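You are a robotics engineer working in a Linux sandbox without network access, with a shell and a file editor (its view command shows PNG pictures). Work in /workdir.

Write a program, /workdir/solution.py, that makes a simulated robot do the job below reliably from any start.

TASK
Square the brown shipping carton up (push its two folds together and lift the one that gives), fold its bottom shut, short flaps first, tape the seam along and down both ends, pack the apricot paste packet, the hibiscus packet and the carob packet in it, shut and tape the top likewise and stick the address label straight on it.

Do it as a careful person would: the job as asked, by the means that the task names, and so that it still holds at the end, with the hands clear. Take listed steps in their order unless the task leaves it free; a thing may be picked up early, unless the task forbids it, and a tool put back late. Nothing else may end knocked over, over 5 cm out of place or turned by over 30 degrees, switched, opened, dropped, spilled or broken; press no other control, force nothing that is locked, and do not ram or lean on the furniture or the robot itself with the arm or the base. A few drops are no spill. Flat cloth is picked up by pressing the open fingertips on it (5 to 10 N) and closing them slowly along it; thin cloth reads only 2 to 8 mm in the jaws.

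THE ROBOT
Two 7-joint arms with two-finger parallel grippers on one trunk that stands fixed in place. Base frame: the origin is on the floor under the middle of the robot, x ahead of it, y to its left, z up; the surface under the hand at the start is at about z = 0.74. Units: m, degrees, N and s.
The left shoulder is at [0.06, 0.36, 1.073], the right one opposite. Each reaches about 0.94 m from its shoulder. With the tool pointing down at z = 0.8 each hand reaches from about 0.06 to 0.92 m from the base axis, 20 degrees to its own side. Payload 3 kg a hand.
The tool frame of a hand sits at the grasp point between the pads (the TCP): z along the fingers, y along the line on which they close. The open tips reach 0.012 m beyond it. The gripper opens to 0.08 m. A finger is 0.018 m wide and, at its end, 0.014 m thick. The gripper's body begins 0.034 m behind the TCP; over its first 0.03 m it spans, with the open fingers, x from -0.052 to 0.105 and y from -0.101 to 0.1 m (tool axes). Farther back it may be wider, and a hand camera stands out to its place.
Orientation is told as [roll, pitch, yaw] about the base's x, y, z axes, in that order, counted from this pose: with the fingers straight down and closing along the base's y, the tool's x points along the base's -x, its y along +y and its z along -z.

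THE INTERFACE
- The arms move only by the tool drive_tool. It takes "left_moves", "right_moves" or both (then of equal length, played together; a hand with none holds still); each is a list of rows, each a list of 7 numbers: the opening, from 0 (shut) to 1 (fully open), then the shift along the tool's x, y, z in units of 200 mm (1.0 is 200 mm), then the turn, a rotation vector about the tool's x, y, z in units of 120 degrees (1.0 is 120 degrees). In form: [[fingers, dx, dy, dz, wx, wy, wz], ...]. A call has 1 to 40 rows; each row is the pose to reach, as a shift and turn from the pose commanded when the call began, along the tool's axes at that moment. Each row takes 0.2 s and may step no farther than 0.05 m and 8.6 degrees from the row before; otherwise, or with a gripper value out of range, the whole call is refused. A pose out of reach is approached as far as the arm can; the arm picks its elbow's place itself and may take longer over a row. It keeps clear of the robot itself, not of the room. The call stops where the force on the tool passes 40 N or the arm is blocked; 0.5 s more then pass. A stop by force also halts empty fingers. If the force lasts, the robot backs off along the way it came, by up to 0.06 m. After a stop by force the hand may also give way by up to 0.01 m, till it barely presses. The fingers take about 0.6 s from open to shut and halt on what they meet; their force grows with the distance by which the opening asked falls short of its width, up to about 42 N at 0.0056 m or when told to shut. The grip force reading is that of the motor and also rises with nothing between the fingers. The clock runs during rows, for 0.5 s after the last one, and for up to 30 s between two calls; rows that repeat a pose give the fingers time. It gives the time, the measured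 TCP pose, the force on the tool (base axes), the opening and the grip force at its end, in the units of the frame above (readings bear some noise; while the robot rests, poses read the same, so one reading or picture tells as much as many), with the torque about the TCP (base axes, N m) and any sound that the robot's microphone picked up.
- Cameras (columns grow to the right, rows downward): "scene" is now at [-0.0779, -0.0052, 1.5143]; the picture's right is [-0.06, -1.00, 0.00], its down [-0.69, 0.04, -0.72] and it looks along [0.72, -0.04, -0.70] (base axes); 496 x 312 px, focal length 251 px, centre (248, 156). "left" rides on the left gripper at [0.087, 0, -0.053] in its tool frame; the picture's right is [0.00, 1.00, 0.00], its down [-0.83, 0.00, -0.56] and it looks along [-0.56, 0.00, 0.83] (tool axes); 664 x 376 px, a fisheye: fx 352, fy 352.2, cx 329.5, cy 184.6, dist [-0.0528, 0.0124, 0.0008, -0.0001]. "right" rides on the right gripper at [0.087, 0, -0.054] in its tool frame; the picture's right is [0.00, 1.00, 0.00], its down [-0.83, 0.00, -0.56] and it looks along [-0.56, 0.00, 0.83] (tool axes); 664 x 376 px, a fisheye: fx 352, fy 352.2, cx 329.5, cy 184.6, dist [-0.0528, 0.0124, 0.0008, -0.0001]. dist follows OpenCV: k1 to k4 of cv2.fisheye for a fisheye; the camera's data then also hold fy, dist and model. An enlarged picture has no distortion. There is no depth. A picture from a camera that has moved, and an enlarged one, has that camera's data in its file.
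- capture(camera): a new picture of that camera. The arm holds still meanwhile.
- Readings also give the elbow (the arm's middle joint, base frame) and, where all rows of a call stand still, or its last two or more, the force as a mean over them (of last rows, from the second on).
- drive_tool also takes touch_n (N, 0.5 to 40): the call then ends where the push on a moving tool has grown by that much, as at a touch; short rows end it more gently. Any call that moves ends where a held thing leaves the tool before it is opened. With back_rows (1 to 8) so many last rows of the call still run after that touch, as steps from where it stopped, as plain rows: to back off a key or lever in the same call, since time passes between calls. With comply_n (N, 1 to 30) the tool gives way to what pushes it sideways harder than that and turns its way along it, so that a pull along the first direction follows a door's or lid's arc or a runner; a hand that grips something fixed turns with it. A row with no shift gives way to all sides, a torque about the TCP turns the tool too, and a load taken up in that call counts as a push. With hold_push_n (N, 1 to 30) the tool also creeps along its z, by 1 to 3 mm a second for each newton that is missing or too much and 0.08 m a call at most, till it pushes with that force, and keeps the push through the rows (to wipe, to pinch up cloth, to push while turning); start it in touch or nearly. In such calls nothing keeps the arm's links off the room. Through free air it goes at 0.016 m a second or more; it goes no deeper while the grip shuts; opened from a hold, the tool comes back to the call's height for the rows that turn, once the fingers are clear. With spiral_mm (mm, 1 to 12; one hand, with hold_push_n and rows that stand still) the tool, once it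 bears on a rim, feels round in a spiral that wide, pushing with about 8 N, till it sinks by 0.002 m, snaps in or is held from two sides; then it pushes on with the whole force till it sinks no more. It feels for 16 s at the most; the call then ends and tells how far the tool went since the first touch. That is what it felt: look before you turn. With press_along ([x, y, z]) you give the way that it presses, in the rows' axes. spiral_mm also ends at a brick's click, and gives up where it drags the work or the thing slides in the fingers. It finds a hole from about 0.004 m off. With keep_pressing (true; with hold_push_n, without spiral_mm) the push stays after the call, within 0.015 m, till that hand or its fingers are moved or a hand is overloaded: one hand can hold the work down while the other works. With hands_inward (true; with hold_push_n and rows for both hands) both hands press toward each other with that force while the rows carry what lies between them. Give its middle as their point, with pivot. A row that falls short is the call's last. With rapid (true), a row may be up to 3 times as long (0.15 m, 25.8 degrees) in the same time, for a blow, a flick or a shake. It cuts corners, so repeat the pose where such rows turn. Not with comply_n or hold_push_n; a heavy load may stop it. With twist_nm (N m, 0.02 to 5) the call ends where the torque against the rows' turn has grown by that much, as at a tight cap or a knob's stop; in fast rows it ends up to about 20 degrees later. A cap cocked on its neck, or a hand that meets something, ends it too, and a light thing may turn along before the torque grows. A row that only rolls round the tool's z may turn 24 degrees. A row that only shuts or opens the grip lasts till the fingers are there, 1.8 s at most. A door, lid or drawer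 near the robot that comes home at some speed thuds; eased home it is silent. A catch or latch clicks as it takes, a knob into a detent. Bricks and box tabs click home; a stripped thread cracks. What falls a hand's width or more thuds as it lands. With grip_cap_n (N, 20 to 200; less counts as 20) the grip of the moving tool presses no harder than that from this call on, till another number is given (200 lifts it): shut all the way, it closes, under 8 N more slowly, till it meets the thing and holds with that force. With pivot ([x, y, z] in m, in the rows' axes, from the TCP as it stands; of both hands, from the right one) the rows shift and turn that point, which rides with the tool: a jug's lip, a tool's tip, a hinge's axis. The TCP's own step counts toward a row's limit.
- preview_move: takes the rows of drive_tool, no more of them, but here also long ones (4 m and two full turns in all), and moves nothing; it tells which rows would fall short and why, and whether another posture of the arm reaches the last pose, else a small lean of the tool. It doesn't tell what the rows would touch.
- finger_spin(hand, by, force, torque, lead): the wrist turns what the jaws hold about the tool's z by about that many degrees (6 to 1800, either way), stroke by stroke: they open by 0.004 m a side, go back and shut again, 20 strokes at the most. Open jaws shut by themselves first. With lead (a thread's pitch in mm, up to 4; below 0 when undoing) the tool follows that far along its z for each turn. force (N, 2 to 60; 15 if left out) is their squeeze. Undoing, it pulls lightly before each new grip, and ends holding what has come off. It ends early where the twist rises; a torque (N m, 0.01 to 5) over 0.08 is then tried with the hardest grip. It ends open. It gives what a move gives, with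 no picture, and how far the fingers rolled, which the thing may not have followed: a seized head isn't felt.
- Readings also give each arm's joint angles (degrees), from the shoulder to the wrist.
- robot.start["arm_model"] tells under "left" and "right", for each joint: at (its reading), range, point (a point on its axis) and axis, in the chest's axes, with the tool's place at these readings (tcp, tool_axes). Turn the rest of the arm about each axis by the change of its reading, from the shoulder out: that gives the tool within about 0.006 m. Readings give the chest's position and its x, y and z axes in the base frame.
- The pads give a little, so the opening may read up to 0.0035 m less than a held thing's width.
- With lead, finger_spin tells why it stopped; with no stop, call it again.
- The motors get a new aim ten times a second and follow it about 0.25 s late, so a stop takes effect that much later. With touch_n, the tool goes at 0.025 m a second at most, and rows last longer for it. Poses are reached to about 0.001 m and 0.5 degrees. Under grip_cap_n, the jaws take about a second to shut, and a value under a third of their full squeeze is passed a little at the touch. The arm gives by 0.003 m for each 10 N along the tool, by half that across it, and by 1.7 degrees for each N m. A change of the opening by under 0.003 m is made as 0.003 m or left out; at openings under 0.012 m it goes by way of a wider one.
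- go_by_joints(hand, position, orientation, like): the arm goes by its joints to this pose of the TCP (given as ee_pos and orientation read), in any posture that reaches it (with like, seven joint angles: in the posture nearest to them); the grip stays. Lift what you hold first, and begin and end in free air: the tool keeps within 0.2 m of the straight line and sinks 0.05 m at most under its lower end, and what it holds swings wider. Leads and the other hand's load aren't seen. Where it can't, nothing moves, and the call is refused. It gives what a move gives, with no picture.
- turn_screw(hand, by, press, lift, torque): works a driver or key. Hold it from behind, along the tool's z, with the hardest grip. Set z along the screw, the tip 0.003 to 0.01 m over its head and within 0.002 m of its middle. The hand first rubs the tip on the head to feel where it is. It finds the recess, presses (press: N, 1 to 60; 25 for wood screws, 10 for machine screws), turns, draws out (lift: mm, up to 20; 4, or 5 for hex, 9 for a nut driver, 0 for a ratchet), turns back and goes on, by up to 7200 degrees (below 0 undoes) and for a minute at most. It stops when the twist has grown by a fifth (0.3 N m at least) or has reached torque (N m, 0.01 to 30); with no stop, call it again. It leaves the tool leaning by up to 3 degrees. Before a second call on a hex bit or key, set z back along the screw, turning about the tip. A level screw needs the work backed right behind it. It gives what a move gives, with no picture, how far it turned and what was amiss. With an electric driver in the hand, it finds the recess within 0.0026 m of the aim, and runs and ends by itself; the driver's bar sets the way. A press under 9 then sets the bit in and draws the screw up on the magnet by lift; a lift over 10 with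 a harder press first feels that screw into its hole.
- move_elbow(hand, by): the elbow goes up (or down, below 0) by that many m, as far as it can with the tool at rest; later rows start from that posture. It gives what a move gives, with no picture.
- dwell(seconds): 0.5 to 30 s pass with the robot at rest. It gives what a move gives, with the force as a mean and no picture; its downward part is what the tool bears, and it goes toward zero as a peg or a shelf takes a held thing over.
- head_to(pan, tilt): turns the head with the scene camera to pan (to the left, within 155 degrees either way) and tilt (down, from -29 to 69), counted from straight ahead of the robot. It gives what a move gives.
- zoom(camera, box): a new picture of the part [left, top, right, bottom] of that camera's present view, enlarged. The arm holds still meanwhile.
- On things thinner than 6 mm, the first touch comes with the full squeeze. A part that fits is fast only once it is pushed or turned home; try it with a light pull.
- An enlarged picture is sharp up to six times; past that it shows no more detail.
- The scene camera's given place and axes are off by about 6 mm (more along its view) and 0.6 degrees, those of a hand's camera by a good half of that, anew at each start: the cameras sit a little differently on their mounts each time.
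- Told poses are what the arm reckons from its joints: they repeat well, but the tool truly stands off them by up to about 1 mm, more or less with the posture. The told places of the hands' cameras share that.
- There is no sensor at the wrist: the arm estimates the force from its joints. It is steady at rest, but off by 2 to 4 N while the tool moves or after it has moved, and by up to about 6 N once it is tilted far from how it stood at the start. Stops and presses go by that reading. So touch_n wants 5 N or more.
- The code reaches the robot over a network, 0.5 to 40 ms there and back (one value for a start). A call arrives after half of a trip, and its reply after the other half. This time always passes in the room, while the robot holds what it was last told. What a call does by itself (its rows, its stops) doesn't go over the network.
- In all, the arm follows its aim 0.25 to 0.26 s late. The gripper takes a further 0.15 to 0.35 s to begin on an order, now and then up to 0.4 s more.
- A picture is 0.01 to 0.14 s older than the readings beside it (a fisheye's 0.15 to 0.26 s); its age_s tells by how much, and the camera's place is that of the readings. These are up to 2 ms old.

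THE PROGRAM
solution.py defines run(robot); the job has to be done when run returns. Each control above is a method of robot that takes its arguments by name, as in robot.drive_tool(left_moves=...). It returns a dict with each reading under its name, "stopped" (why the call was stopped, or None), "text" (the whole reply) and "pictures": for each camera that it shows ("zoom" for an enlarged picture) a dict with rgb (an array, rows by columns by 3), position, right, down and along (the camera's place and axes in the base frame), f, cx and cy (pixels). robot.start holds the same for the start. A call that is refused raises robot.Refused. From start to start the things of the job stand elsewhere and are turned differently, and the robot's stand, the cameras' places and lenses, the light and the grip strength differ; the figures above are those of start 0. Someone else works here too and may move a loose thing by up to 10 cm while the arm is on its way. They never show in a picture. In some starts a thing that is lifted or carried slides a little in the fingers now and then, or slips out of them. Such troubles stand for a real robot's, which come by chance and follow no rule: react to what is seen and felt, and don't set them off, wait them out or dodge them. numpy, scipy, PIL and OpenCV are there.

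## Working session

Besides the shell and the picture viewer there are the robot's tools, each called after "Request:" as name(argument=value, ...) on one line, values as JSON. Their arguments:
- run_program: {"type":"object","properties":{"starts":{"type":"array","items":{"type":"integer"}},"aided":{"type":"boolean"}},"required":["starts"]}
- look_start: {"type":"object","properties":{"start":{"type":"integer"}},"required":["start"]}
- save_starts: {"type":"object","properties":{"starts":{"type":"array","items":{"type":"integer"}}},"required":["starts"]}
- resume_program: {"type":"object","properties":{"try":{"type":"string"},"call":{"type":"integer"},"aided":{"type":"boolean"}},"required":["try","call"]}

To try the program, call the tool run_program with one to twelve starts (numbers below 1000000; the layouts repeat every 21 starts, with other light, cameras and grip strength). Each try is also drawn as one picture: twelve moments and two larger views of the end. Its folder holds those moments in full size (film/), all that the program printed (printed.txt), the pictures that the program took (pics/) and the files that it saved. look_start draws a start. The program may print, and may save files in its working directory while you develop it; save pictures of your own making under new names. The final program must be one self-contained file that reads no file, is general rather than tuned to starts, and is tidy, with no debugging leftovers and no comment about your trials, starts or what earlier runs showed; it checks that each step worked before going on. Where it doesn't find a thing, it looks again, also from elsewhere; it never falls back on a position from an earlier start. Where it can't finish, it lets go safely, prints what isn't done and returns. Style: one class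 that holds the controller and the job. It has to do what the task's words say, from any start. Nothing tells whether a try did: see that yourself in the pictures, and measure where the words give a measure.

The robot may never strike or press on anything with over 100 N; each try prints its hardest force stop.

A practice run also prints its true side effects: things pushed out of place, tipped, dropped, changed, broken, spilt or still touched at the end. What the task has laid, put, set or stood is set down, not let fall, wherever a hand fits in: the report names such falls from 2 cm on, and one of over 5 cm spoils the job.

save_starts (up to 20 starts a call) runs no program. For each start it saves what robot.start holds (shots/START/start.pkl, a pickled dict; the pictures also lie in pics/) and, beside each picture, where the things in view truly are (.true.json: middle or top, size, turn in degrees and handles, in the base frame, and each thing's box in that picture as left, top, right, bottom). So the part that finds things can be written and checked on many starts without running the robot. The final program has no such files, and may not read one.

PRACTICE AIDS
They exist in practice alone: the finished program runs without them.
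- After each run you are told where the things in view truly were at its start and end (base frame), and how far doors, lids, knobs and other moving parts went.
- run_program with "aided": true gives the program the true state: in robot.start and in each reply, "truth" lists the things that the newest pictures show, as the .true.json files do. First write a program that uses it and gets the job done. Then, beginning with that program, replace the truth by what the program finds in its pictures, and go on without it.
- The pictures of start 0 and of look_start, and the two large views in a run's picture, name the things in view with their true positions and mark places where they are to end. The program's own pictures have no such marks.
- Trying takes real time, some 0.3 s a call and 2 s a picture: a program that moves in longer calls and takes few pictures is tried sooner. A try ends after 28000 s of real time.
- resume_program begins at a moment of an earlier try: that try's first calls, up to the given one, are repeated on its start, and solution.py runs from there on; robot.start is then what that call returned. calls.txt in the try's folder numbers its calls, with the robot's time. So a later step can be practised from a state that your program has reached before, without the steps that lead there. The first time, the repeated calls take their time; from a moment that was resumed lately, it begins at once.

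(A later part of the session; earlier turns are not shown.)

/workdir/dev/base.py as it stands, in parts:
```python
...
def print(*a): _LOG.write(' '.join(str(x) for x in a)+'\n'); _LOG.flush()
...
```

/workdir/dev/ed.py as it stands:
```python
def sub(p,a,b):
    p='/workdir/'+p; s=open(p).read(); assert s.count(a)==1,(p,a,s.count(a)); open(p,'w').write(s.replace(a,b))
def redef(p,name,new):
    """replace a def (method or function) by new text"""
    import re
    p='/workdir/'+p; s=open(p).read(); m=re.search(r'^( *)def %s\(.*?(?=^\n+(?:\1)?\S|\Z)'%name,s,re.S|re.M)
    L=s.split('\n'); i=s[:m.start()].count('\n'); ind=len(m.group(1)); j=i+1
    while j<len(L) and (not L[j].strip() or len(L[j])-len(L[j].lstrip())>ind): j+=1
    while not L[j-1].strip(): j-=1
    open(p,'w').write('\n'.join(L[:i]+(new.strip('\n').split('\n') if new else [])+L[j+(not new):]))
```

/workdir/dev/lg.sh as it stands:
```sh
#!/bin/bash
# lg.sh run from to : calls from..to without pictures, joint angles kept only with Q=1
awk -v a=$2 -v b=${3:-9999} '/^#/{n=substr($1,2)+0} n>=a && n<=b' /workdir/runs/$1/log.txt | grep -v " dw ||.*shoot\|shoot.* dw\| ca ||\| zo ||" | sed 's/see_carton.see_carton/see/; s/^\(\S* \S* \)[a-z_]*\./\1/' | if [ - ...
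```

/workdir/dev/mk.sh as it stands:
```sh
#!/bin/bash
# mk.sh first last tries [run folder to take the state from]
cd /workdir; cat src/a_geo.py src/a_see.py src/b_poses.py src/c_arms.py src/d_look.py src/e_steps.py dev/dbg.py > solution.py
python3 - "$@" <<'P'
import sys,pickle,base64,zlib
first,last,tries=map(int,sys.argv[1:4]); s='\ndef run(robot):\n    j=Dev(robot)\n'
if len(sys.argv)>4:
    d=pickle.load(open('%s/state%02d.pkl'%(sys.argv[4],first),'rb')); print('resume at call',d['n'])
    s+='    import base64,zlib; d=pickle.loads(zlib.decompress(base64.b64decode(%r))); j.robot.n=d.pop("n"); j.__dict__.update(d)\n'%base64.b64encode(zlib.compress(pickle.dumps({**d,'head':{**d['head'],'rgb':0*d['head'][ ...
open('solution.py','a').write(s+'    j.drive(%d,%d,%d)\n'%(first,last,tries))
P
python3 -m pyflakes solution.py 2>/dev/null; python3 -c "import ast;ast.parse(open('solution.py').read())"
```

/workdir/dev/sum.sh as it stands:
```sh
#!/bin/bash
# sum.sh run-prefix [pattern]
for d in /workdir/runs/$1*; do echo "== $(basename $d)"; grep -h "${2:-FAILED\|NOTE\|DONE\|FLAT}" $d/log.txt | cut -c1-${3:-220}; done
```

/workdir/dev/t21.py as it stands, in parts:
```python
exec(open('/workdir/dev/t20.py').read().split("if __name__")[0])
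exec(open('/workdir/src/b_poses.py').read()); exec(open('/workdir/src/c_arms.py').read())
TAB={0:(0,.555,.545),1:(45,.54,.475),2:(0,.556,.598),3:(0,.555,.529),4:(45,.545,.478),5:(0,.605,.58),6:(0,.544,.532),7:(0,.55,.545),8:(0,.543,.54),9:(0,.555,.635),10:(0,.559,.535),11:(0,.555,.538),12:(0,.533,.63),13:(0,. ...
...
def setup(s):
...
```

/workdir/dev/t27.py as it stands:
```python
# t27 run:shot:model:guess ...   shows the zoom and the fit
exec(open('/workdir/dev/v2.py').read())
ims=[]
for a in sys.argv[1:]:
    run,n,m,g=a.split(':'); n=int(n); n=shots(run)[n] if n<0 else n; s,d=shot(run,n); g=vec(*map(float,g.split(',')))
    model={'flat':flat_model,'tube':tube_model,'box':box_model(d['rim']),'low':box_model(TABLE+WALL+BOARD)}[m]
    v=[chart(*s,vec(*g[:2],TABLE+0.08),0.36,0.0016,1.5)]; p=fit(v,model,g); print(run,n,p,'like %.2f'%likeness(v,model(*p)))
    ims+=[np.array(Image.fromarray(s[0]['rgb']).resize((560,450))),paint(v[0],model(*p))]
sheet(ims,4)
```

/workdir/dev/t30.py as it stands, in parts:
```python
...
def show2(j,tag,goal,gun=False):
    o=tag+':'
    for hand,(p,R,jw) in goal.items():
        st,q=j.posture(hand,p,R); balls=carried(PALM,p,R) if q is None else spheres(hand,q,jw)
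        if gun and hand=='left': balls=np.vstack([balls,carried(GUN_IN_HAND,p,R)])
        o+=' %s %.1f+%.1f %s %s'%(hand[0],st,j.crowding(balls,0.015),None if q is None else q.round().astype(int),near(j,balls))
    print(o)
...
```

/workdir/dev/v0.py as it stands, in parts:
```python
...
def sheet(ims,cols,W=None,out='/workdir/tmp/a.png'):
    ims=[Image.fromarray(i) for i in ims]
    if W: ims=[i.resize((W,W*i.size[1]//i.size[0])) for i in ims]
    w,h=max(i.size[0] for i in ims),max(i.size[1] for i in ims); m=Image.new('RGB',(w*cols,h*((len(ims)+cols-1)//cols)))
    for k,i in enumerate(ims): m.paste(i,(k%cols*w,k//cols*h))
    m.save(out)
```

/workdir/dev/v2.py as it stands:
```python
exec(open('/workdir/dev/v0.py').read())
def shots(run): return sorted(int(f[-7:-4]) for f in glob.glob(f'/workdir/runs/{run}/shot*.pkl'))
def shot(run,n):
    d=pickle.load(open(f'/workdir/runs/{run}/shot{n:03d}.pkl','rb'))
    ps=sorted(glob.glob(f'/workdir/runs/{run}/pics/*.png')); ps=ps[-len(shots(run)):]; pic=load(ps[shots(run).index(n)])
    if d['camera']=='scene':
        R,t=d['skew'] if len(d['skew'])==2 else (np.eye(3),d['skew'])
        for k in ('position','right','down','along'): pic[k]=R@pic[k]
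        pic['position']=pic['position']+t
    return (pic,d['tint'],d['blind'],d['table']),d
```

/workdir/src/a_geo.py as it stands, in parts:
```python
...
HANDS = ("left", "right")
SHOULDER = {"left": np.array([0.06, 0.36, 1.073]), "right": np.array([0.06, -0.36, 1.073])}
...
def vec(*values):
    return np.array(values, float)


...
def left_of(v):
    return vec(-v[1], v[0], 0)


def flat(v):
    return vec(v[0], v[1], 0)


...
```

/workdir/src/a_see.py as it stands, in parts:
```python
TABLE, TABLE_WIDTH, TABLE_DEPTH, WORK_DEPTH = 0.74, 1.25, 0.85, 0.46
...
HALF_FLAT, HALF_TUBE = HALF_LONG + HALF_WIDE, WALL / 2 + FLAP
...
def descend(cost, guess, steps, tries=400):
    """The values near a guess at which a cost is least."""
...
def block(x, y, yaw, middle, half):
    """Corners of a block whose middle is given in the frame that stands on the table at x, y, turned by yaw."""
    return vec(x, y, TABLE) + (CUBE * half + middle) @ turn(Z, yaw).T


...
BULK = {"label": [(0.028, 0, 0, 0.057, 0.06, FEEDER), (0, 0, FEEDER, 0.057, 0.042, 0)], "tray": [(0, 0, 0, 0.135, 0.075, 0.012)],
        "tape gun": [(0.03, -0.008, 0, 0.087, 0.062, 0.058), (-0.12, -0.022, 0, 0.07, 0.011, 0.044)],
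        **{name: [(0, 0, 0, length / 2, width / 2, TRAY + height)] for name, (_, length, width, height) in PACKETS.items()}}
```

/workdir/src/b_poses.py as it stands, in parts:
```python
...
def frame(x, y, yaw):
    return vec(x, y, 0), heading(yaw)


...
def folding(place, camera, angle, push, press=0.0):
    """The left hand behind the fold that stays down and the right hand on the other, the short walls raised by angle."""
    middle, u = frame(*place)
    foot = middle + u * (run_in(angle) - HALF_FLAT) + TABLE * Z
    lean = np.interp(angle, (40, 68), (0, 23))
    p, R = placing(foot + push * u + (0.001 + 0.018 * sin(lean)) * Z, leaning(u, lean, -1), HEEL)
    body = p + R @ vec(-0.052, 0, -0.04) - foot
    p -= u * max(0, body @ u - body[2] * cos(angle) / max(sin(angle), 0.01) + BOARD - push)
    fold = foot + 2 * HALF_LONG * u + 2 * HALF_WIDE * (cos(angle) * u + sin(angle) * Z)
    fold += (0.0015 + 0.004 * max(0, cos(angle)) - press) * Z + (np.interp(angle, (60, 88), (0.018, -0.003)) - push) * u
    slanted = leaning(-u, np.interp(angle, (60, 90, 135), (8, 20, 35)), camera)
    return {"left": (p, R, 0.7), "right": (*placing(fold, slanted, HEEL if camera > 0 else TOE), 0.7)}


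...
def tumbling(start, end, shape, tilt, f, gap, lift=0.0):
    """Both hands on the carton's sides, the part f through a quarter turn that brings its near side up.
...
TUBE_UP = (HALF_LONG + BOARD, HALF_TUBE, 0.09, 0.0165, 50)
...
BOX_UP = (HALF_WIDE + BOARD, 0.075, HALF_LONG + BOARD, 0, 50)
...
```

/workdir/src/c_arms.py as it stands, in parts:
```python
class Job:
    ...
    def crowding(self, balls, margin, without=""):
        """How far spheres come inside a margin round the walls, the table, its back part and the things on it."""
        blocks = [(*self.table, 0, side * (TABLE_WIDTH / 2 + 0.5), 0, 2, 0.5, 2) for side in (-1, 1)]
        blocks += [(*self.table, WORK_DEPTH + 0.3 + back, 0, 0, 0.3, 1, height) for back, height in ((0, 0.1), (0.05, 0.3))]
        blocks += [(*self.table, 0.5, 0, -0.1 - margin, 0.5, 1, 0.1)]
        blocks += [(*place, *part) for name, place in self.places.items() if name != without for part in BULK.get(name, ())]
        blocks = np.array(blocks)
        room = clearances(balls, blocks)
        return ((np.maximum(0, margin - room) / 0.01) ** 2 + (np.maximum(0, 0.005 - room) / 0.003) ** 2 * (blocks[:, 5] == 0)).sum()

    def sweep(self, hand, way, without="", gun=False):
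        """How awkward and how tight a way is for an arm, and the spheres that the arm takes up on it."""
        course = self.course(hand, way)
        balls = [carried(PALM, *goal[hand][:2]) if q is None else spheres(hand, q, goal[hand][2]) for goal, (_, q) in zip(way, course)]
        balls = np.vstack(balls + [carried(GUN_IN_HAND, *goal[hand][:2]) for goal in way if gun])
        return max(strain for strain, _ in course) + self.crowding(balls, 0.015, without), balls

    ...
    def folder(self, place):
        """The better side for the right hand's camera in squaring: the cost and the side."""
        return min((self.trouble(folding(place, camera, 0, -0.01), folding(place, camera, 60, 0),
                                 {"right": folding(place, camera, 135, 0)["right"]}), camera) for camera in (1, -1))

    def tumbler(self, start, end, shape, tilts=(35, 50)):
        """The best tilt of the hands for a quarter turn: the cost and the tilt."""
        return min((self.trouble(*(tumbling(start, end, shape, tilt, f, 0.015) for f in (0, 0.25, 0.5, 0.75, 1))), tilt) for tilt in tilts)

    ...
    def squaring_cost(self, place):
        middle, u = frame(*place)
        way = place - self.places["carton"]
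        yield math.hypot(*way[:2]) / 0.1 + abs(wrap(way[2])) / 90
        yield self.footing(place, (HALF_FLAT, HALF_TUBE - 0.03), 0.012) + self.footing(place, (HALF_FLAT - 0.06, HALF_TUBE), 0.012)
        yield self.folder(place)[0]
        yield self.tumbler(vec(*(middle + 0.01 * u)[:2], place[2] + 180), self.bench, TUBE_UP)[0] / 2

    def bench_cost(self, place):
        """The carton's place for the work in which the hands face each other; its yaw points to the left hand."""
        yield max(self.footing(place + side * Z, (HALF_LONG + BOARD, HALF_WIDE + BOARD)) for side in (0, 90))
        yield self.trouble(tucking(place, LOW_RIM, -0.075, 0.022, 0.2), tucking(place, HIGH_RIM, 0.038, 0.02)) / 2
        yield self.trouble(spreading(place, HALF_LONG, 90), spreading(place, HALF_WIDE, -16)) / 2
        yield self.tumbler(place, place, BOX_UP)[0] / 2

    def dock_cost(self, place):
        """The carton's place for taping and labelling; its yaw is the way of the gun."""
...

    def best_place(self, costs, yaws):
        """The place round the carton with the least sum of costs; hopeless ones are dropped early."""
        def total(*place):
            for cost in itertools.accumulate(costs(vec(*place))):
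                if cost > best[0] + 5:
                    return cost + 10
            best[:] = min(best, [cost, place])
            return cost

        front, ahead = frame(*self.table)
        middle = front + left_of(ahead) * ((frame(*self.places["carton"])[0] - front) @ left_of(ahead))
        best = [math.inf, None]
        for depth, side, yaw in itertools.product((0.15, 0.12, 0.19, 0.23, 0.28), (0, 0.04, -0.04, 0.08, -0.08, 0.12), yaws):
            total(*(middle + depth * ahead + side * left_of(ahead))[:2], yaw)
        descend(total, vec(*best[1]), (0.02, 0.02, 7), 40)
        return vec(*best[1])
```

```bash
cd /workdir; cat > dev/t33.py <<'P'
exec(open('/workdir/dev/t30.py').read().split("if __name__=='__main__':\n  for s,place")[0])
def top(j,balls=(),rects=(),S=700):
    im=np.full((int(.9*S),int(1.3*S),3),255,np.uint8); f,a=frame(*j.table); l=left_of(a)
    px=lambda p:(int((0.65-(flat(p)-f)@l)*S),int((0.7-(flat(p)-f)@a)*S))
    def rect(pl,mid,half,col): cv2.polylines(im,[np.array([px(c) for c in block(*pl,mid,half)[[0,2,6,4]]])],True,col,1)
    rect(j.table,(TABLE_DEPTH/2,0,0),(TABLE_DEPTH/2,TABLE_WIDTH/2,0),(0,150,0)); rect(j.table,(WORK_DEPTH+.3,0,0),(.3,1,0),(0,150,0))
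    for n,p in j.places.items():
        for b in BULK.get(n,()): rect(p,b[:3],b[3:],(200,0,0))
    for pl,half in rects: rect(pl,(0,0,0),(*half,0),(150,90,0))
    for b in balls:
        if b[2]-b[3]<TABLE+0.1: cv2.circle(im,px(b[:3]),int(b[3]*S),(0,0,255) if b[2]-b[3]<TABLE+0.045 else (150,150,255),1)
    for h in HANDS: cv2.circle(im,px(SHOULDER[h]),5,(0,0,0),-1)
    return im
if __name__=='__main__':
  s=int(sys.argv[1]); j=setup(s); j.bench=vec(*map(float,sys.argv[2].split(','))); ims=[]
  for a in sys.argv[3:]:
    place=vec(*map(float,a.split(','))); cam=j.folder(place)[1]; print(place,np.round(list(j.squaring_cost(place)),1))
    for a in (0,60,135): show2(j,'fold%d'%a,folding(place,cam,a,-0.01*(a==0)))
    middle,u=frame(*place); tube=vec(*(middle+0.01*u)[:2],place[2]+180); tilt=j.tumbler(tube,j.bench,TUBE_UP)[1]
    for f in (0,.25,.5,.75,1): show2(j,'tumble%d %.2f'%(tilt,f),tumbling(tube,j.bench,TUBE_UP,tilt,f,0.015))
    B=[j.sweep(h,[folding(place,cam,0,-0.01),tumbling(tube,j.bench,TUBE_UP,tilt,0,0.015)])[1] for h in HANDS]
    ims.append(top(j,np.vstack(B),[(place,(HALF_FLAT,HALF_TUBE))]))
  sheet(ims,2,W=700)
P
python3 dev/t33.py 2 .679,-.036,105 .698,-.061,-126 .74,-.045,-118
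```

```text
[   0.698   -0.061 -126.   ] [ 1.   8.4  5.9 30.9]
fold0: l 1.5+0.2 [  21   81   -5   34    6   66 -108] ['tape  10', 'carob 18'] r 0.2+4.0 [ 30  33 -12 128  41  17 -72] ['label -5']
fold60: l 0.6+0.0 [  20   76    3   42   14   67 -111] [] r 0.0+0.0 [ 15  16   1 132  11  27 -48] []
fold135: l 63.7+36.5 None ['tape  -11'] r 0.1+0.0 [ 28  36  -2 107  71  17 -93] []
tumble50 0.00: l 0.1+0.1 [  20   64  -12   67   86   73 -183] ['carob 12', 'tray 16'] r 37.9+0.0 None []
tumble50 0.25: l 0.0+0.0 [  13   49    1   82   68   60 -156] [] r 0.0+0.0 [  12   23    2  126  124   31 -183] []
tumble50 0.50: l 0.0+0.0 [  17   42   -5   89   65   62 -129] [] r 0.0+0.0 [   1   27    7  116   75   44 -135] []
tumble50 0.75: l 0.0+0.0 [  12   40   -1   94   61   65 -105] [] r 0.0+0.0 [   2   42    2   90   52   73 -108] ['label 20']
tumble50 1.00: l 0.0+0.0 [  2  42  10  99  62  66 -87] [] r 60.5+1.1 None ['label 5']
[   0.74    -0.045 -118.   ] [  0.6   7.4 193.6  32.6]
fold0: l 61.4+39.4 None ['tape  -12'] r 0.0+92.8 [ 16  39  -2 116  20  21 -66] ['label -21']
fold60: l 61.1+0.0 None [] r 0.0+0.0 [ 13  24   1 118  10  33 -57] []
fold135: l 63.8+349.2 None ['tape  -48'] r 0.0+0.0 [ 26  42  -3  96  61  26 -90] []
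tumble50 0.00: l 0.1+0.7 [   4   63   12   68   70   57 -180] ['carob 7', 'tray 14'] r 2.6+2.8 [-26  41  40 119 163  32 105] ['label -2']
tumble50 0.25: l 0.0+0.0 [   6   50   10   83   64   52 -153] [] r 0.0+1.0 [  12   28    1  117  111   34 -174] ['label 5']
tumble50 0.50: l 0.0+0.0 [  10   42    4   90   61   57 -126] [] r 0.0+0.0 [   3   32    4  107   70   49 -132] []
tumble50 0.75: l 0.0+0.0 [  15   40   -4   94   64   66 -105] [] r 0.0+0.0 [   6   46   -4   83   54   78 -108] ['label 20']
tumble50 1.00: l 0.0+0.0 [  2  42  10  99  62  66 -87] [] r 60.5+1.1 None ['label 5']
```

View /workdir/tmp/a.png

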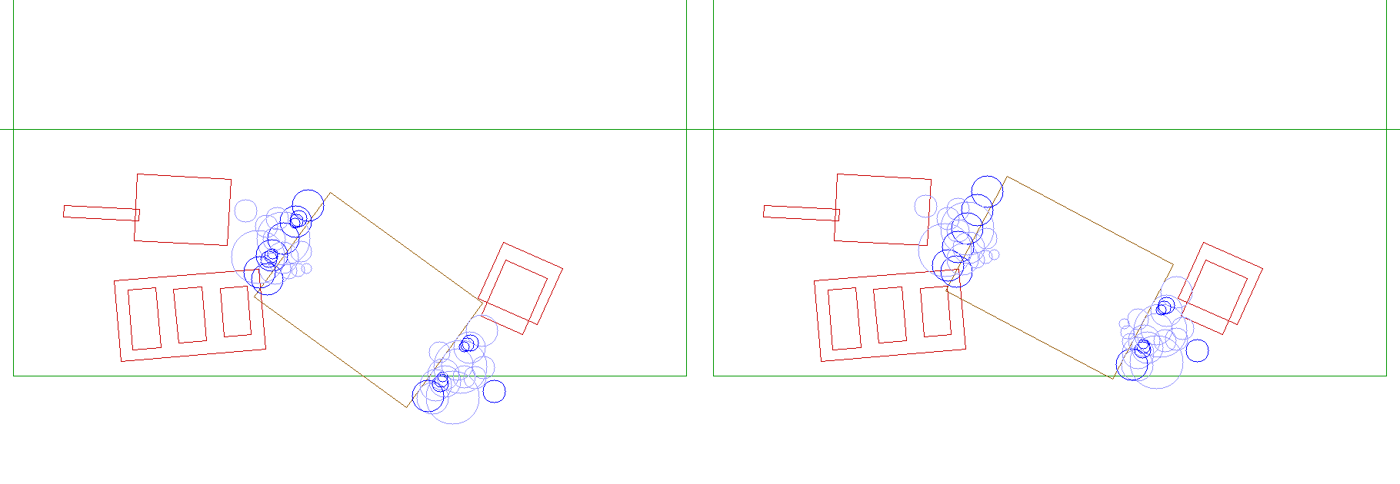

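```bash
cd /workdir; python3 - <<'P'
exec(open('dev/ed.py').read())
sub('src/b_poses.py','return {"left": (p, R, 0.7), "right"','return {"left": (p, R, 0.25), "right"')
sub('src/c_arms.py','''(np.maximum(0, 0.005 - room) / 0.003) ** 2 * (blocks[:, 5] == 0)).sum()''','''np.maximum(0, 0.005 - room) / 0.001 * (blocks[:, 5] == 0)).sum()''')
sub('src/c_arms.py','''        yield self.tumbler(place, place, BOX_UP)[0] / 2
''','''        yield self.tumbler(place, place, BOX_UP)[0] / 2
        yield self.tumbler(place, place, TUBE_UP)[0] / 2
''')
redef('src/c_arms.py','best_place','''
    def best_place(self, costs, yaws):
        """The place round the carton with the least sum of costs; hopeless ones are dropped early."""
        def total(*place):
            for cost in itertools.accumulate(costs(vec(*place))):
                if cost > 2 * min(tried.values(), default=math.inf) + 5:
                    return cost + 10
            tried[place] = cost
            return cost

        front, ahead = frame(*self.table)
        middle = front + left_of(ahead) * ((frame(*self.places["carton"])[0] - front) @ left_of(ahead))
        tried = {}
        for depth, side, yaw in itertools.product((0.15, 0.12, 0.19, 0.22, 0.25), (0, 0.03, -0.03, 0.07, -0.07, 0.11), yaws):
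            total(*(middle + depth * ahead + side * left_of(ahead))[:2], yaw)
        for seed in sorted(tried, key=tried.get)[:1 if min(tried.values()) < 4 else 4]:
            descend(total, vec(*seed), (0.02, 0.02, 7), 40)
        return vec(*min(tried, key=tried.get))
''')
P
(python3 dev/t21.py 2 4 1 12 14 18 5 13 17 0 > tmp/p1.txt &) ; python3 dev/t21.py 9 16 3 6 7 8 10 11 15 19 20 > tmp/p2.txt; sleep 20; cat tmp/p1.txt tmp/p2.txt
```

```text
2 flat (0.754 -0.067 -89)0+0+70+29 -> (0.818 -0.046 -81)1+0+4+6 1 B (0.674 -0.033 103)0+0+0+2+3 D (0.681 0.010 24)0+0+0+0+0+1 39s
4 flat (0.611 0.386 -45)0+0+112+53 -> (0.658 0.327 -127)2+6+1+2 -1 B (0.581 0.351 90)1+0+0+0+1 D (0.581 0.342 10)2+1+1+2+0+0 26s
1 flat (0.680 0.391 55)0+0+133+219 -> (0.666 0.319 -125)3+5+2+2 -1 B (0.590 0.337 90)1+0+0+0+1 D (0.597 0.324 9)2+1+1+2+0+0 32s
12 flat (0.691 -0.073 -110)0+0+61+27 -> (0.692 -0.021 -73)1+0+0+0 1 B (0.688 -0.013 88)0+0+0+0+0 D (0.681 0.018 25)0+0+0+0+0+0 19s
14 flat (0.712 0.024 -78)0+0+1+0 -> (0.723 0.036 -78)0+0+0+0 -1 B (0.682 0.063 91)0+0+0+0+0 D (0.691 0.111 25)0+0+0+0+0+0 18s
18 flat (0.723 -0.012 -103)0+0+35+18 -> (0.791 -0.022 -87)1+0+0+0 -1 B (0.676 0.003 94)0+0+0+0+0 D (0.688 0.065 25)0+0+0+0+0+0 17s
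5 flat (0.745 -0.093 -84)0+0+58+23 -> (0.772 -0.025 -74)1+0+0+1 -1 B (0.732 -0.015 92)0+0+0+1+1 D (0.714 0.046 27)2+1+0+0+1+1 23s
13 flat (0.745 -0.085 -90)0+0+56+26 -> (0.728 -0.044 -63)1+0+1+1 -1 B (0.657 -0.040 81)0+0+0+0+1 D (0.673 -0.003 23)0+0+0+0+0+0 30s
17 flat (0.735 -0.058 -107)0+0+28+21 -> (0.725 -0.037 -71)1+0+0+0 -1 B (0.687 -0.009 89)0+0+0+0+0 D (0.698 0.045 27)0+0+0+0+0+0 20s
0 flat (0.694 -0.032 -85)0+0+0+0 -> (0.706 -0.029 -77)0+0+0+0 1 B (0.685 -0.048 89)0+0+0+0+0 D (0.673 0.059 24)1+0+0+0+0+0 17s
9 flat (0.676 -0.056 -103)0+2+62+3 -> (0.704 -0.037 -126)1+5+3+1 -1 B (0.697 0.019 90)0+0+0+7+1 D (0.683 0.000 24)0+0+0+0+0+0 41s
16 flat (0.637 0.338 -44)0+0+132+60 -> (0.676 0.312 -128)1+7+1+2 -1 B (0.582 0.354 89)1+0+0+0+0 D (0.604 0.326 8)2+2+1+2+0+0 24s
3 flat (0.738 -0.107 -97)0+0+37+28 -> (0.719 -0.082 -71)1+0+0+0 1 B (0.677 -0.085 88)0+0+0+0+0 D (0.684 0.012 24)0+0+0+0+0+0 17s
6 flat (0.680 -0.081 -95)0+0+67+25 -> (0.795 -0.144 -79)1+0+0+1 -1 B (0.735 -0.084 92)0+0+0+1+1 D (0.671 -0.002 23)0+0+0+0+0+1 17s
7 flat (0.727 -0.083 -94)0+0+23+8 -> (0.706 -0.061 -90)0+0+0+0 1 B (0.674 -0.015 89)0+0+0+0+0 D (0.684 0.022 25)0+0+0+0+0+0 19s
8 flat (0.725 -0.115 -64)0+0+1+1 -> (0.722 -0.110 -70)0+0+0+0 -1 B (0.684 -0.082 89)0+0+0+0+0 D (0.682 0.018 24)0+0+0+0+0+1 19s
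10 flat (0.734 -0.176 -79)0+2+82+34 -> (0.783 -0.109 -87)1+0+0+0 1 B (0.686 -0.097 95)0+0+0+0+2 D (0.682 -0.037 24)0+1+0+0+0+1 32s
11 flat (0.745 -0.135 -90)0+0+56+26 -> (0.716 -0.093 -69)1+0+0+0 1 B (0.675 -0.079 91)0+0+0+0+0 D (0.678 -0.019 22)0+0+0+0+0+0 28s
15 flat (0.704 -0.040 -87)0+0+1+0 -> (0.707 -0.042 -77)0+0+0+0 -1 B (0.676 -0.051 91)0+0+0+0+0 D (0.692 0.038 26)0+0+0+0+0+0 18s
19 flat (0.745 -0.135 -90)0+0+56+26 -> (0.729 -0.087 -71)1+0+0+0 -1 B (0.685 -0.080 89)0+0+0+0+0 D (0.684 0.013 24)0+0+0+0+0+0 19s
20 flat (0.745 -0.135 -90)0+0+56+26 -> (0.727 -0.087 -71)1+0+0+0 1 B (0.672 -0.080 89)0+0+0+0+0 D (0.683 0.013 24)0+0+0+0+0+0 18s
```

```bash
cd /workdir; dev/mk.sh 0 99 1
```

```text
(no output)
```

Request:
run_program(starts=[0,2,4], aided=true)

```text
start 0: the program ran to its end; ended at 134 s after 65 calls; force stops 0; side effects: none; picture: runs/047_start0/film.png
truly, at the start (base frame, m): brown shipping carton middle [0.688, 0.038, 0.742], turned -85.0 degrees; apricot paste packet middle [0.73, 0.441, 0.759], turned -1.0 degrees; brown shipping carton inside top [0.643, 0.034, 0.813], turned -85.0 degrees; hibiscus packet middle [0.729, 0.356, 0.764], turned -1.0 degrees; carob packet middle [0.727, 0.271, 0.762], turned -1.0 degrees; address label middle [0.637, -0.451, 0.815], turned -73.0 degrees; brown shipping carton back wall middle [0.7, -0.102, 0.751], turned to 178.0 degrees (shut 90.0, open 0.0); brown shipping carton back bottom flap middle [0.614, -0.109, 0.751], turned to 0.0 degrees (shut 90.0, open 0.0); brown shipping carton back top flap middle [0.786, -0.094, 0.751], turned to 0.0 degrees (shut 90.0, open 0.0); packet tray middle [0.729, 0.356, 0.746], turned -91.0 degrees; brown shipping carton front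 bottom flap middle [0.602, 0.03, 0.742], turned to 0.0 degrees (shut 90.0, open 0.0); brown shipping carton left wall middle [0.685, 0.073, 0.748], turned to 2.0 degrees (shut 90.0, open 0.0); brown shipping carton front top flap middle [0.774, 0.045, 0.742], turned to 0.0 degrees (shut 90.0, open 0.0); brown shipping carton left bottom flap middle [0.603, 0.066, 0.748], turned to 0.0 degrees (shut 90.0, open 0.0); label feeder middle [0.662, -0.443, 0.777], turned -73.0 degrees; brown shipping carton left top flap middle [0.767, 0.08, 0.748], turned to 0.0 degrees (shut 90.0, open 0.0)
truly, at the end (base frame, m): brown shipping carton middle [0.61, -0.06, 0.861], turned -90.0 degrees; apricot paste packet middle [0.73, 0.441, 0.759], turned -1.0 degrees; brown shipping carton inside top [0.682, -0.061, 0.906], turned -90.0 degrees; hibiscus packet middle [0.729, 0.356, 0.764], turned -1.0 degrees; carob packet middle [0.727, 0.271, 0.762], turned -1.0 degrees; address label middle [0.637, -0.451, 0.815], turned -73.0 degrees; brown shipping carton right bottom flap middle [0.681, -0.168, 0.944], turned to -0.0 degrees (shut 90.0, open 0.0); brown shipping carton front bottom flap middle [0.611, -0.06, 0.948], turned to 0.2 degrees (shut 90.0, open 0.0); brown shipping carton left bottom flap middle [0.683, 0.045, 0.944], turned to -0.0 degrees (shut 90.0, open 0.0); brown shipping carton right wall middle [0.682, -0.168, 0.861], turned to 89.4 degrees (shut 90.0, open 0.0); brown shipping carton left wall middle [0.683, 0.045, 0.861], turned to 89.4 degrees (shut 90.0, open 0.0); brown shipping carton back bottom flap middle [0.754, -0.063, 0.948], turned to 0.0 degrees (shut 90.0, open 0.0); brown shipping carton right top flap middle [0.681, -0.168, 0.779], turned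 to -0.0 degrees (shut 90.0, open 0.0); label feeder middle [0.662, -0.443, 0.777], turned -73.0 degrees; brown shipping carton front top flap middle [0.611, -0.06, 0.775], turned to 0.1 degrees (shut 90.0, open 0.0); brown shipping carton back wall middle [0.754, -0.063, 0.861], turned to 90.6 degrees (shut 90.0, open 0.0)
truly, parts that move: brown shipping carton back wall turns from 90 (shut) to 0 (open) degrees: 178 at the start, 45 to 178 on the way, 90.6 at the end; brown shipping carton back bottom flap turns from 90 (shut) to 0 (open) degrees: 0 at the start, 0 to 0 on the way, 0 at the end; brown shipping carton back top flap turns from 90 (shut) to 0 (open) degrees: 0 at the start, 0 to 0.8 on the way, 0.6 at the end; brown shipping carton front bottom flap turns from 90 (shut) to 0 (open) degrees: 0 at the start, 0 to 0.2 on the way, 0.2 at the end; brown shipping carton left wall turns from 90 (shut) to 0 (open) degrees: 2 at the start, 2 to 135 on the way, 89.4 at the end; brown shipping carton front top flap turns from 90 (shut) to 0 (open) degrees: 0 at the start, 0 to 0.1 on the way, 0.1 at the end; brown shipping carton left bottom flap turns from 90 (shut) to 0 (open) degrees: 0 at the start, 0 to 0 on the way, -0 at the end; brown shipping carton left top flap turns from 90 (shut) to 0 (open) degrees: 0 at the start, 0 to 0 on the way, -0 at the end
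FAILED 4 stand it on its top the carton does not have the shape that it should

start 2: the program ran to its end; ended at 267 s after 114 calls; force stops 0; side effects: none; picture: runs/047_start2/film.png
truly, at the start (base frame, m): brown shipping carton middle [0.753, 0.003, 0.742], turned -89.0 degrees; apricot paste packet middle [0.663, 0.355, 0.759], turned 5.0 degrees; brown shipping carton inside top [0.708, 0.002, 0.813], turned -89.0 degrees; hibiscus packet middle [0.67, 0.27, 0.764], turned 5.0 degrees; carob packet middle [0.677, 0.185, 0.762], turned 5.0 degrees; address label middle [0.703, -0.332, 0.815], turned -114.0 degrees; packet tray middle [0.67, 0.27, 0.746], turned -85.0 degrees; brown shipping carton back bottom flap middle [0.669, -0.138, 0.751], turned to 0.0 degrees (shut 90.0, open 0.0); label feeder middle [0.727, -0.342, 0.777], turned -114.0 degrees; brown shipping carton back wall middle [0.755, -0.137, 0.751], turned to 178.0 degrees (shut 90.0, open 0.0); brown shipping carton front bottom flap middle [0.666, 0.002, 0.742], turned to 0.0 degrees (shut 90.0, open 0.0); brown shipping carton left bottom flap middle [0.67, 0.037, 0.748], turned to 0.0 degrees (shut 90.0, open 0.0); red tape gun middle [0.871, 0.351, 0.769], turned -93.0 degrees; brown shipping carton left wall middle [0.752, 0.038, 0.748], turned to 2.0 degrees (shut 90.0, open 0.0); brown shipping carton back top flap middle [0.841, -0.135, 0.751], turned to 0.0 degrees (shut 90.0, open 0.0); brown shipping carton left top flap middle [0.834, 0.04, 0.748], turned to 0.0 degrees (shut 90.0, open 0.0)
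truly, at the end (base frame, m): brown shipping carton middle [0.718, -0.054, 0.861], turned 22.0 degrees; apricot paste packet middle [0.663, 0.355, 0.759], turned 5.0 degrees; brown shipping carton inside top [0.69, 0.012, 0.906], turned 22.0 degrees; hibiscus packet middle [0.67, 0.27, 0.764], turned 5.0 degrees; carob packet middle [0.677, 0.185, 0.762], turned 5.0 degrees; address label middle [0.703, -0.332, 0.815], turned -114.0 degrees; brown shipping carton left bottom flap middle [0.626, -0.015, 0.91], turned to 87.6 degrees (shut 90.0, open 0.0); brown shipping carton back bottom flap middle [0.675, 0.054, 0.935], turned to 49.8 degrees (shut 90.0, open 0.0); brown shipping carton left wall middle [0.593, -0.028, 0.861], turned to 88.9 degrees (shut 90.0, open 0.0); brown shipping carton front bottom flap middle [0.707, -0.029, 0.935], turned to 50.6 degrees (shut 90.0, open 0.0); brown shipping carton back wall middle [0.665, 0.079, 0.861], turned to 91.1 degrees (shut 90.0, open 0.0); packet tray middle [0.67, 0.27, 0.746], turned -85.0 degrees; brown shipping carton left top flap middle [0.593, -0.028, 0.779], turned to 0.0 degrees (shut 90.0, open 0.0); brown shipping carton right bottom flap middle [0.757, 0.04, 0.91], turned to 87.5 degrees (shut 90.0, open 0.0); label feeder middle [0.727, -0.342, 0.777], turned -114.0 degrees; brown shipping carton back top flap middle [0.665, 0.078, 0.775], turned to 1.5 degrees (shut 90.0, open 0.0)
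truly, parts that move: brown shipping carton back bottom flap turns from 90 (shut) to 0 (open) degrees: 0 at the start, -1.4 to 85.5 on the way, 49.8 at the end; brown shipping carton back wall turns from 90 (shut) to 0 (open) degrees: 178 at the start, 45 to 178 on the way, 91.1 at the end; brown shipping carton front bottom flap turns from 90 (shut) to 0 (open) degrees: 0 at the start, -1.7 to 86.7 on the way, 50.6 at the end; brown shipping carton left bottom flap turns from 90 (shut) to 0 (open) degrees: 0 at the start, 0 to 142.6 on the way, 87.6 at the end; brown shipping carton left wall turns from 90 (shut) to 0 (open) degrees: 2 at the start, 2 to 135 on the way, 88.9 at the end; brown shipping carton back top flap turns from 90 (shut) to 0 (open) degrees: 0 at the start, -0.1 to 1.7 on the way, 1.5 at the end; brown shipping carton left top flap turns from 90 (shut) to 0 (open) degrees: 0 at the start, 0 to 0 on the way, 0 at the end; brown shipping carton right bottom flap turns from 90 (shut) to 0 (open) degrees: -0 at the start, -0 to 142.2 on the way, 87.5 at the end
FAILED 6 fold the bottom's long flaps the carton does not have the shape that it should

start 4: the program ran to its end; ended at 168 s after 72 calls; force stops 0; side effects: none; picture: runs/047_start4/film.png
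truly, at the start (base frame, m): brown shipping carton middle [0.562, 0.435, 0.742], turned -45.0 degrees; apricot paste packet middle [0.277, 0.714, 0.759], turned 42.0 degrees; brown shipping carton inside top [0.53, 0.404, 0.813], turned -45.0 degrees; hibiscus packet middle [0.334, 0.651, 0.764], turned 42.0 degrees; carob packet middle [0.391, 0.588, 0.762], turned 42.0 degrees; address label middle [0.824, 0.167, 0.815], turned -58.0 degrees; brown shipping carton left bottom flap middle [0.479, 0.402, 0.748], turned to 0.0 degrees (shut 90.0, open 0.0); packet tray middle [0.334, 0.651, 0.746], turned -48.0 degrees; brown shipping carton left wall middle [0.537, 0.46, 0.748], turned to 2.0 degrees (shut 90.0, open 0.0); brown shipping carton front bottom flap middle [0.501, 0.374, 0.742], turned to 0.0 degrees (shut 90.0, open 0.0); brown shipping carton left top flap middle [0.595, 0.519, 0.748], turned to 0.0 degrees (shut 90.0, open 0.0); brown shipping carton front top flap middle [0.623, 0.497, 0.742], turned to 0.0 degrees (shut 90.0, open 0.0); red tape gun middle [0.459, 0.831, 0.769], turned -59.0 degrees; brown shipping carton back bottom flap middle [0.6, 0.275, 0.751], turned to 0.0 degrees (shut 90.0, open 0.0); brown shipping carton right bottom flap middle [0.628, 0.253, 0.744], turned to -0.0 degrees (shut 90.0, open 0.0); brown shipping carton back wall middle [0.661, 0.337, 0.751], turned to 178.0 degrees (shut 90.0, open 0.0)
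truly, at the end (base frame, m): brown shipping carton middle [0.673, 0.344, 0.742], turned -122.0 degrees; apricot paste packet middle [0.277, 0.714, 0.759], turned 42.0 degrees; brown shipping carton inside top [0.636, 0.368, 0.813], turned -122.0 degrees; hibiscus packet middle [0.334, 0.651, 0.764], turned 42.0 degrees; carob packet middle [0.391, 0.588, 0.762], turned 42.0 degrees; address label middle [0.824, 0.167, 0.815], turned -58.0 degrees; brown shipping carton right wall middle [0.615, 0.252, 0.814], turned to 88.3 degrees (shut 90.0, open 0.0); brown shipping carton right top flap middle [0.684, 0.208, 0.813], turned to -0.0 degrees (shut 90.0, open 0.0); brown shipping carton right bottom flap middle [0.545, 0.296, 0.813], turned to 0.0 degrees (shut 90.0, open 0.0); brown shipping carton back wall middle [0.671, 0.341, 0.885], turned to 91.7 degrees (shut 90.0, open 0.0); brown shipping carton back top flap middle [0.744, 0.294, 0.885], turned to 0.0 degrees (shut 90.0, open 0.0); brown shipping carton back bottom flap middle [0.598, 0.387, 0.885], turned to 0.0 degrees (shut 90.0, open 0.0); brown shipping carton front top flap middle [0.746, 0.298, 0.742], turned to 0.2 degrees (shut 90.0, open 0.0); brown shipping carton front bottom flap middle [0.6, 0.39, 0.742], turned to 0.1 degrees (shut 90.0, open 0.0); brown shipping carton left wall middle [0.73, 0.432, 0.814], turned to 88.3 degrees (shut 90.0, open 0.0); label feeder middle [0.846, 0.18, 0.777], turned -58.0 degrees
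truly, parts that move: brown shipping carton left bottom flap turns from 90 (shut) to 0 (open) degrees: 0 at the start, 0 to 0 on the way, 0 at the end; brown shipping carton left wall turns from 90 (shut) to 0 (open) degrees: 2 at the start, 2 to 133.1 on the way, 88.3 at the end; brown shipping carton front bottom flap turns from 90 (shut) to 0 (open) degrees: 0 at the start, 0 to 0.1 on the way, 0.1 at the end; brown shipping carton left top flap turns from 90 (shut) to 0 (open) degrees: 0 at the start, 0 to 0 on the way, 0 at the end; brown shipping carton front top flap turns from 90 (shut) to 0 (open) degrees: 0 at the start, 0 to 0.2 on the way, 0.2 at the end; brown shipping carton back bottom flap turns from 90 (shut) to 0 (open) degrees: 0 at the start, 0 to 0 on the way, 0 at the end; brown shipping carton right bottom flap turns from 90 (shut) to 0 (open) degrees: -0 at the start, -0 to -0 on the way, 0 at the end; brown shipping carton back wall turns from 90 (shut) to 0 (open) degrees: 178 at the start, 46.9 to 178 on the way, 91.7 at the end
FAILED 3 square the carton up a hand fell short of its goal
```

```bash
cd /workdir; dev/sum.sh 047 "FAILED\|NOTE\|SEE"; python3 dev/t27.py 047_start0:-1:box:0.683,-0.06,90,0,0 047_start2:-1:box:0.69,0.012,22,90,50; Q=1 dev/lg.sh 047_start4 68
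```

```text
== 047_start0
   SEE flat_model [697 -33] [96] err [2.8 -1.7 0.5]
   SEE flat_model [697 -34] [95] err [2.9 -1.9 0.5]
   SEE flat_model [699 -34] [96 -2] err [5.3 -2.0 0.6]
   SEE tube_model [693 -34] [275 2] err [-1.6 -2.5 -0.2]
   SEE flat_model [692 -35] [276] err [-2.5 -3.2 0.6]
   SEE tube_model [692 -5] [275 91] err [0.6 -3.0 -0.1]
FAILED 4 RuntimeError('the carton does not have the shape that it should') | see_carton:842 < see_carton:1298 < see_box:847 < stand_up:984 < drive:1314
== 047_start2
   SEE flat_model [765 -58] [92] err [10.4 8.9 1.3]
   SEE flat_model [764 -58] [93] err [10.1 8.6 1.6]
   SEE flat_model [761 -58] [92 2] err [6.9 8.8 1.4]
   SEE tube_model [755 -68] [269 2] err [1.2 -1.2 -1.5]
   SEE flat_model [755 -68] [271] err [0.7 -1.3 -0.3]
   SEE flat_model [822 -53] [275] err [2.7 -3.3 -0.7]
   SEE tube_model [821 -24] [273 92] err [5.4 -6.0 -1.8]
   SEE model [679 -30] [101 2 0] err [5.7 -3.8 -3.5]
   SEE model [680 -31] [99 91 -2] err [4.8 -1.5 -3.5]
   SEE model [692 13] [22 92 -3] err [5.1 1.8 -1.5]
FAILED 6 RuntimeError('the carton does not have the shape that it should') | see_carton:842 < see_carton:1298 < see_box:847 < fold_long_flaps:1054 < drive:1314
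== 047_start4
   SEE flat_model [602 378] [135] err [-9.6 -7.7 0.1]
   SEE flat_model [602 378] [135] err [-9.6 -7.8 0.0]
   SEE flat_model [619 386] [136 -19] err [7.3 0.4 1.3]
   SEE tube_model [617 387] [315 0] err [5.7 2.0 -0.1]
   SEE flat_model [614 386] [315] err [2.5 0.6 0.1]
   SEE flat_model [664 331] [239] err [-0.2 -4.1 0.5]
   SEE flat_model [663 324] [230] err [-2.5 -5.3 -0.4]
   SEE flat_model [664 326] [238] err [0.0 -5.6 0.7]
   NOTE 70 ['right hand out of reach, approached as far as the arm can: row 19 (row 19: the arm is stretched; short by 0.007 m and 0.0 degrees)']
FAILED 3 RuntimeError('a hand fell short of its goal') | move:589 < square_up:962 < drive:1314
047_start0 65 [ 0.683 -0.066 88.027  0.503 -1.661] like 0.53
047_start2 114 [ 0.697  0.013 20.301 88.758 52.388] like 0.50
#68 t151 park.swing_to go | L[601 562 1134] F[2 0 0] o20.1 q[-22 8 1 97 2 83 -60] || lw=106 rw=106 C[649 305 742] y-122 t0
#69 t154 park.swing_to go | L[404 601 1123] F[2 0 1] o20.1 q[-29 -25 -5 136 -2 68 12] || lw=106 rw=106 C[649 305 742] y-122 t0
#70 t158 square_up dr | R[657 317 854] F[1 -1 0] o55.9 q[46 84 7 26 0 36 -13] || lw=133 rw=133 C[670 338 742] y-122 t0
   NOTE 70 ['right hand out of reach, approached as far as the arm can: row 19 (row 19: the arm is stretched; short by 0.007 m and 0.0 degrees)']
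#71 t164 wait dw || lw=133 rw=133 C[670 338 742] y-122 t0
#72 t168 square_up dr | R[584 202 904] F[0 1 -1] o55.9 q[42 43 6 86 -1 36 -11] || lw=88 rw=88 C[673 344 742] y-122 t0
FAILED 3 RuntimeError('a hand fell short of its goal') | move:589 < square_up:962 < drive:1314
```

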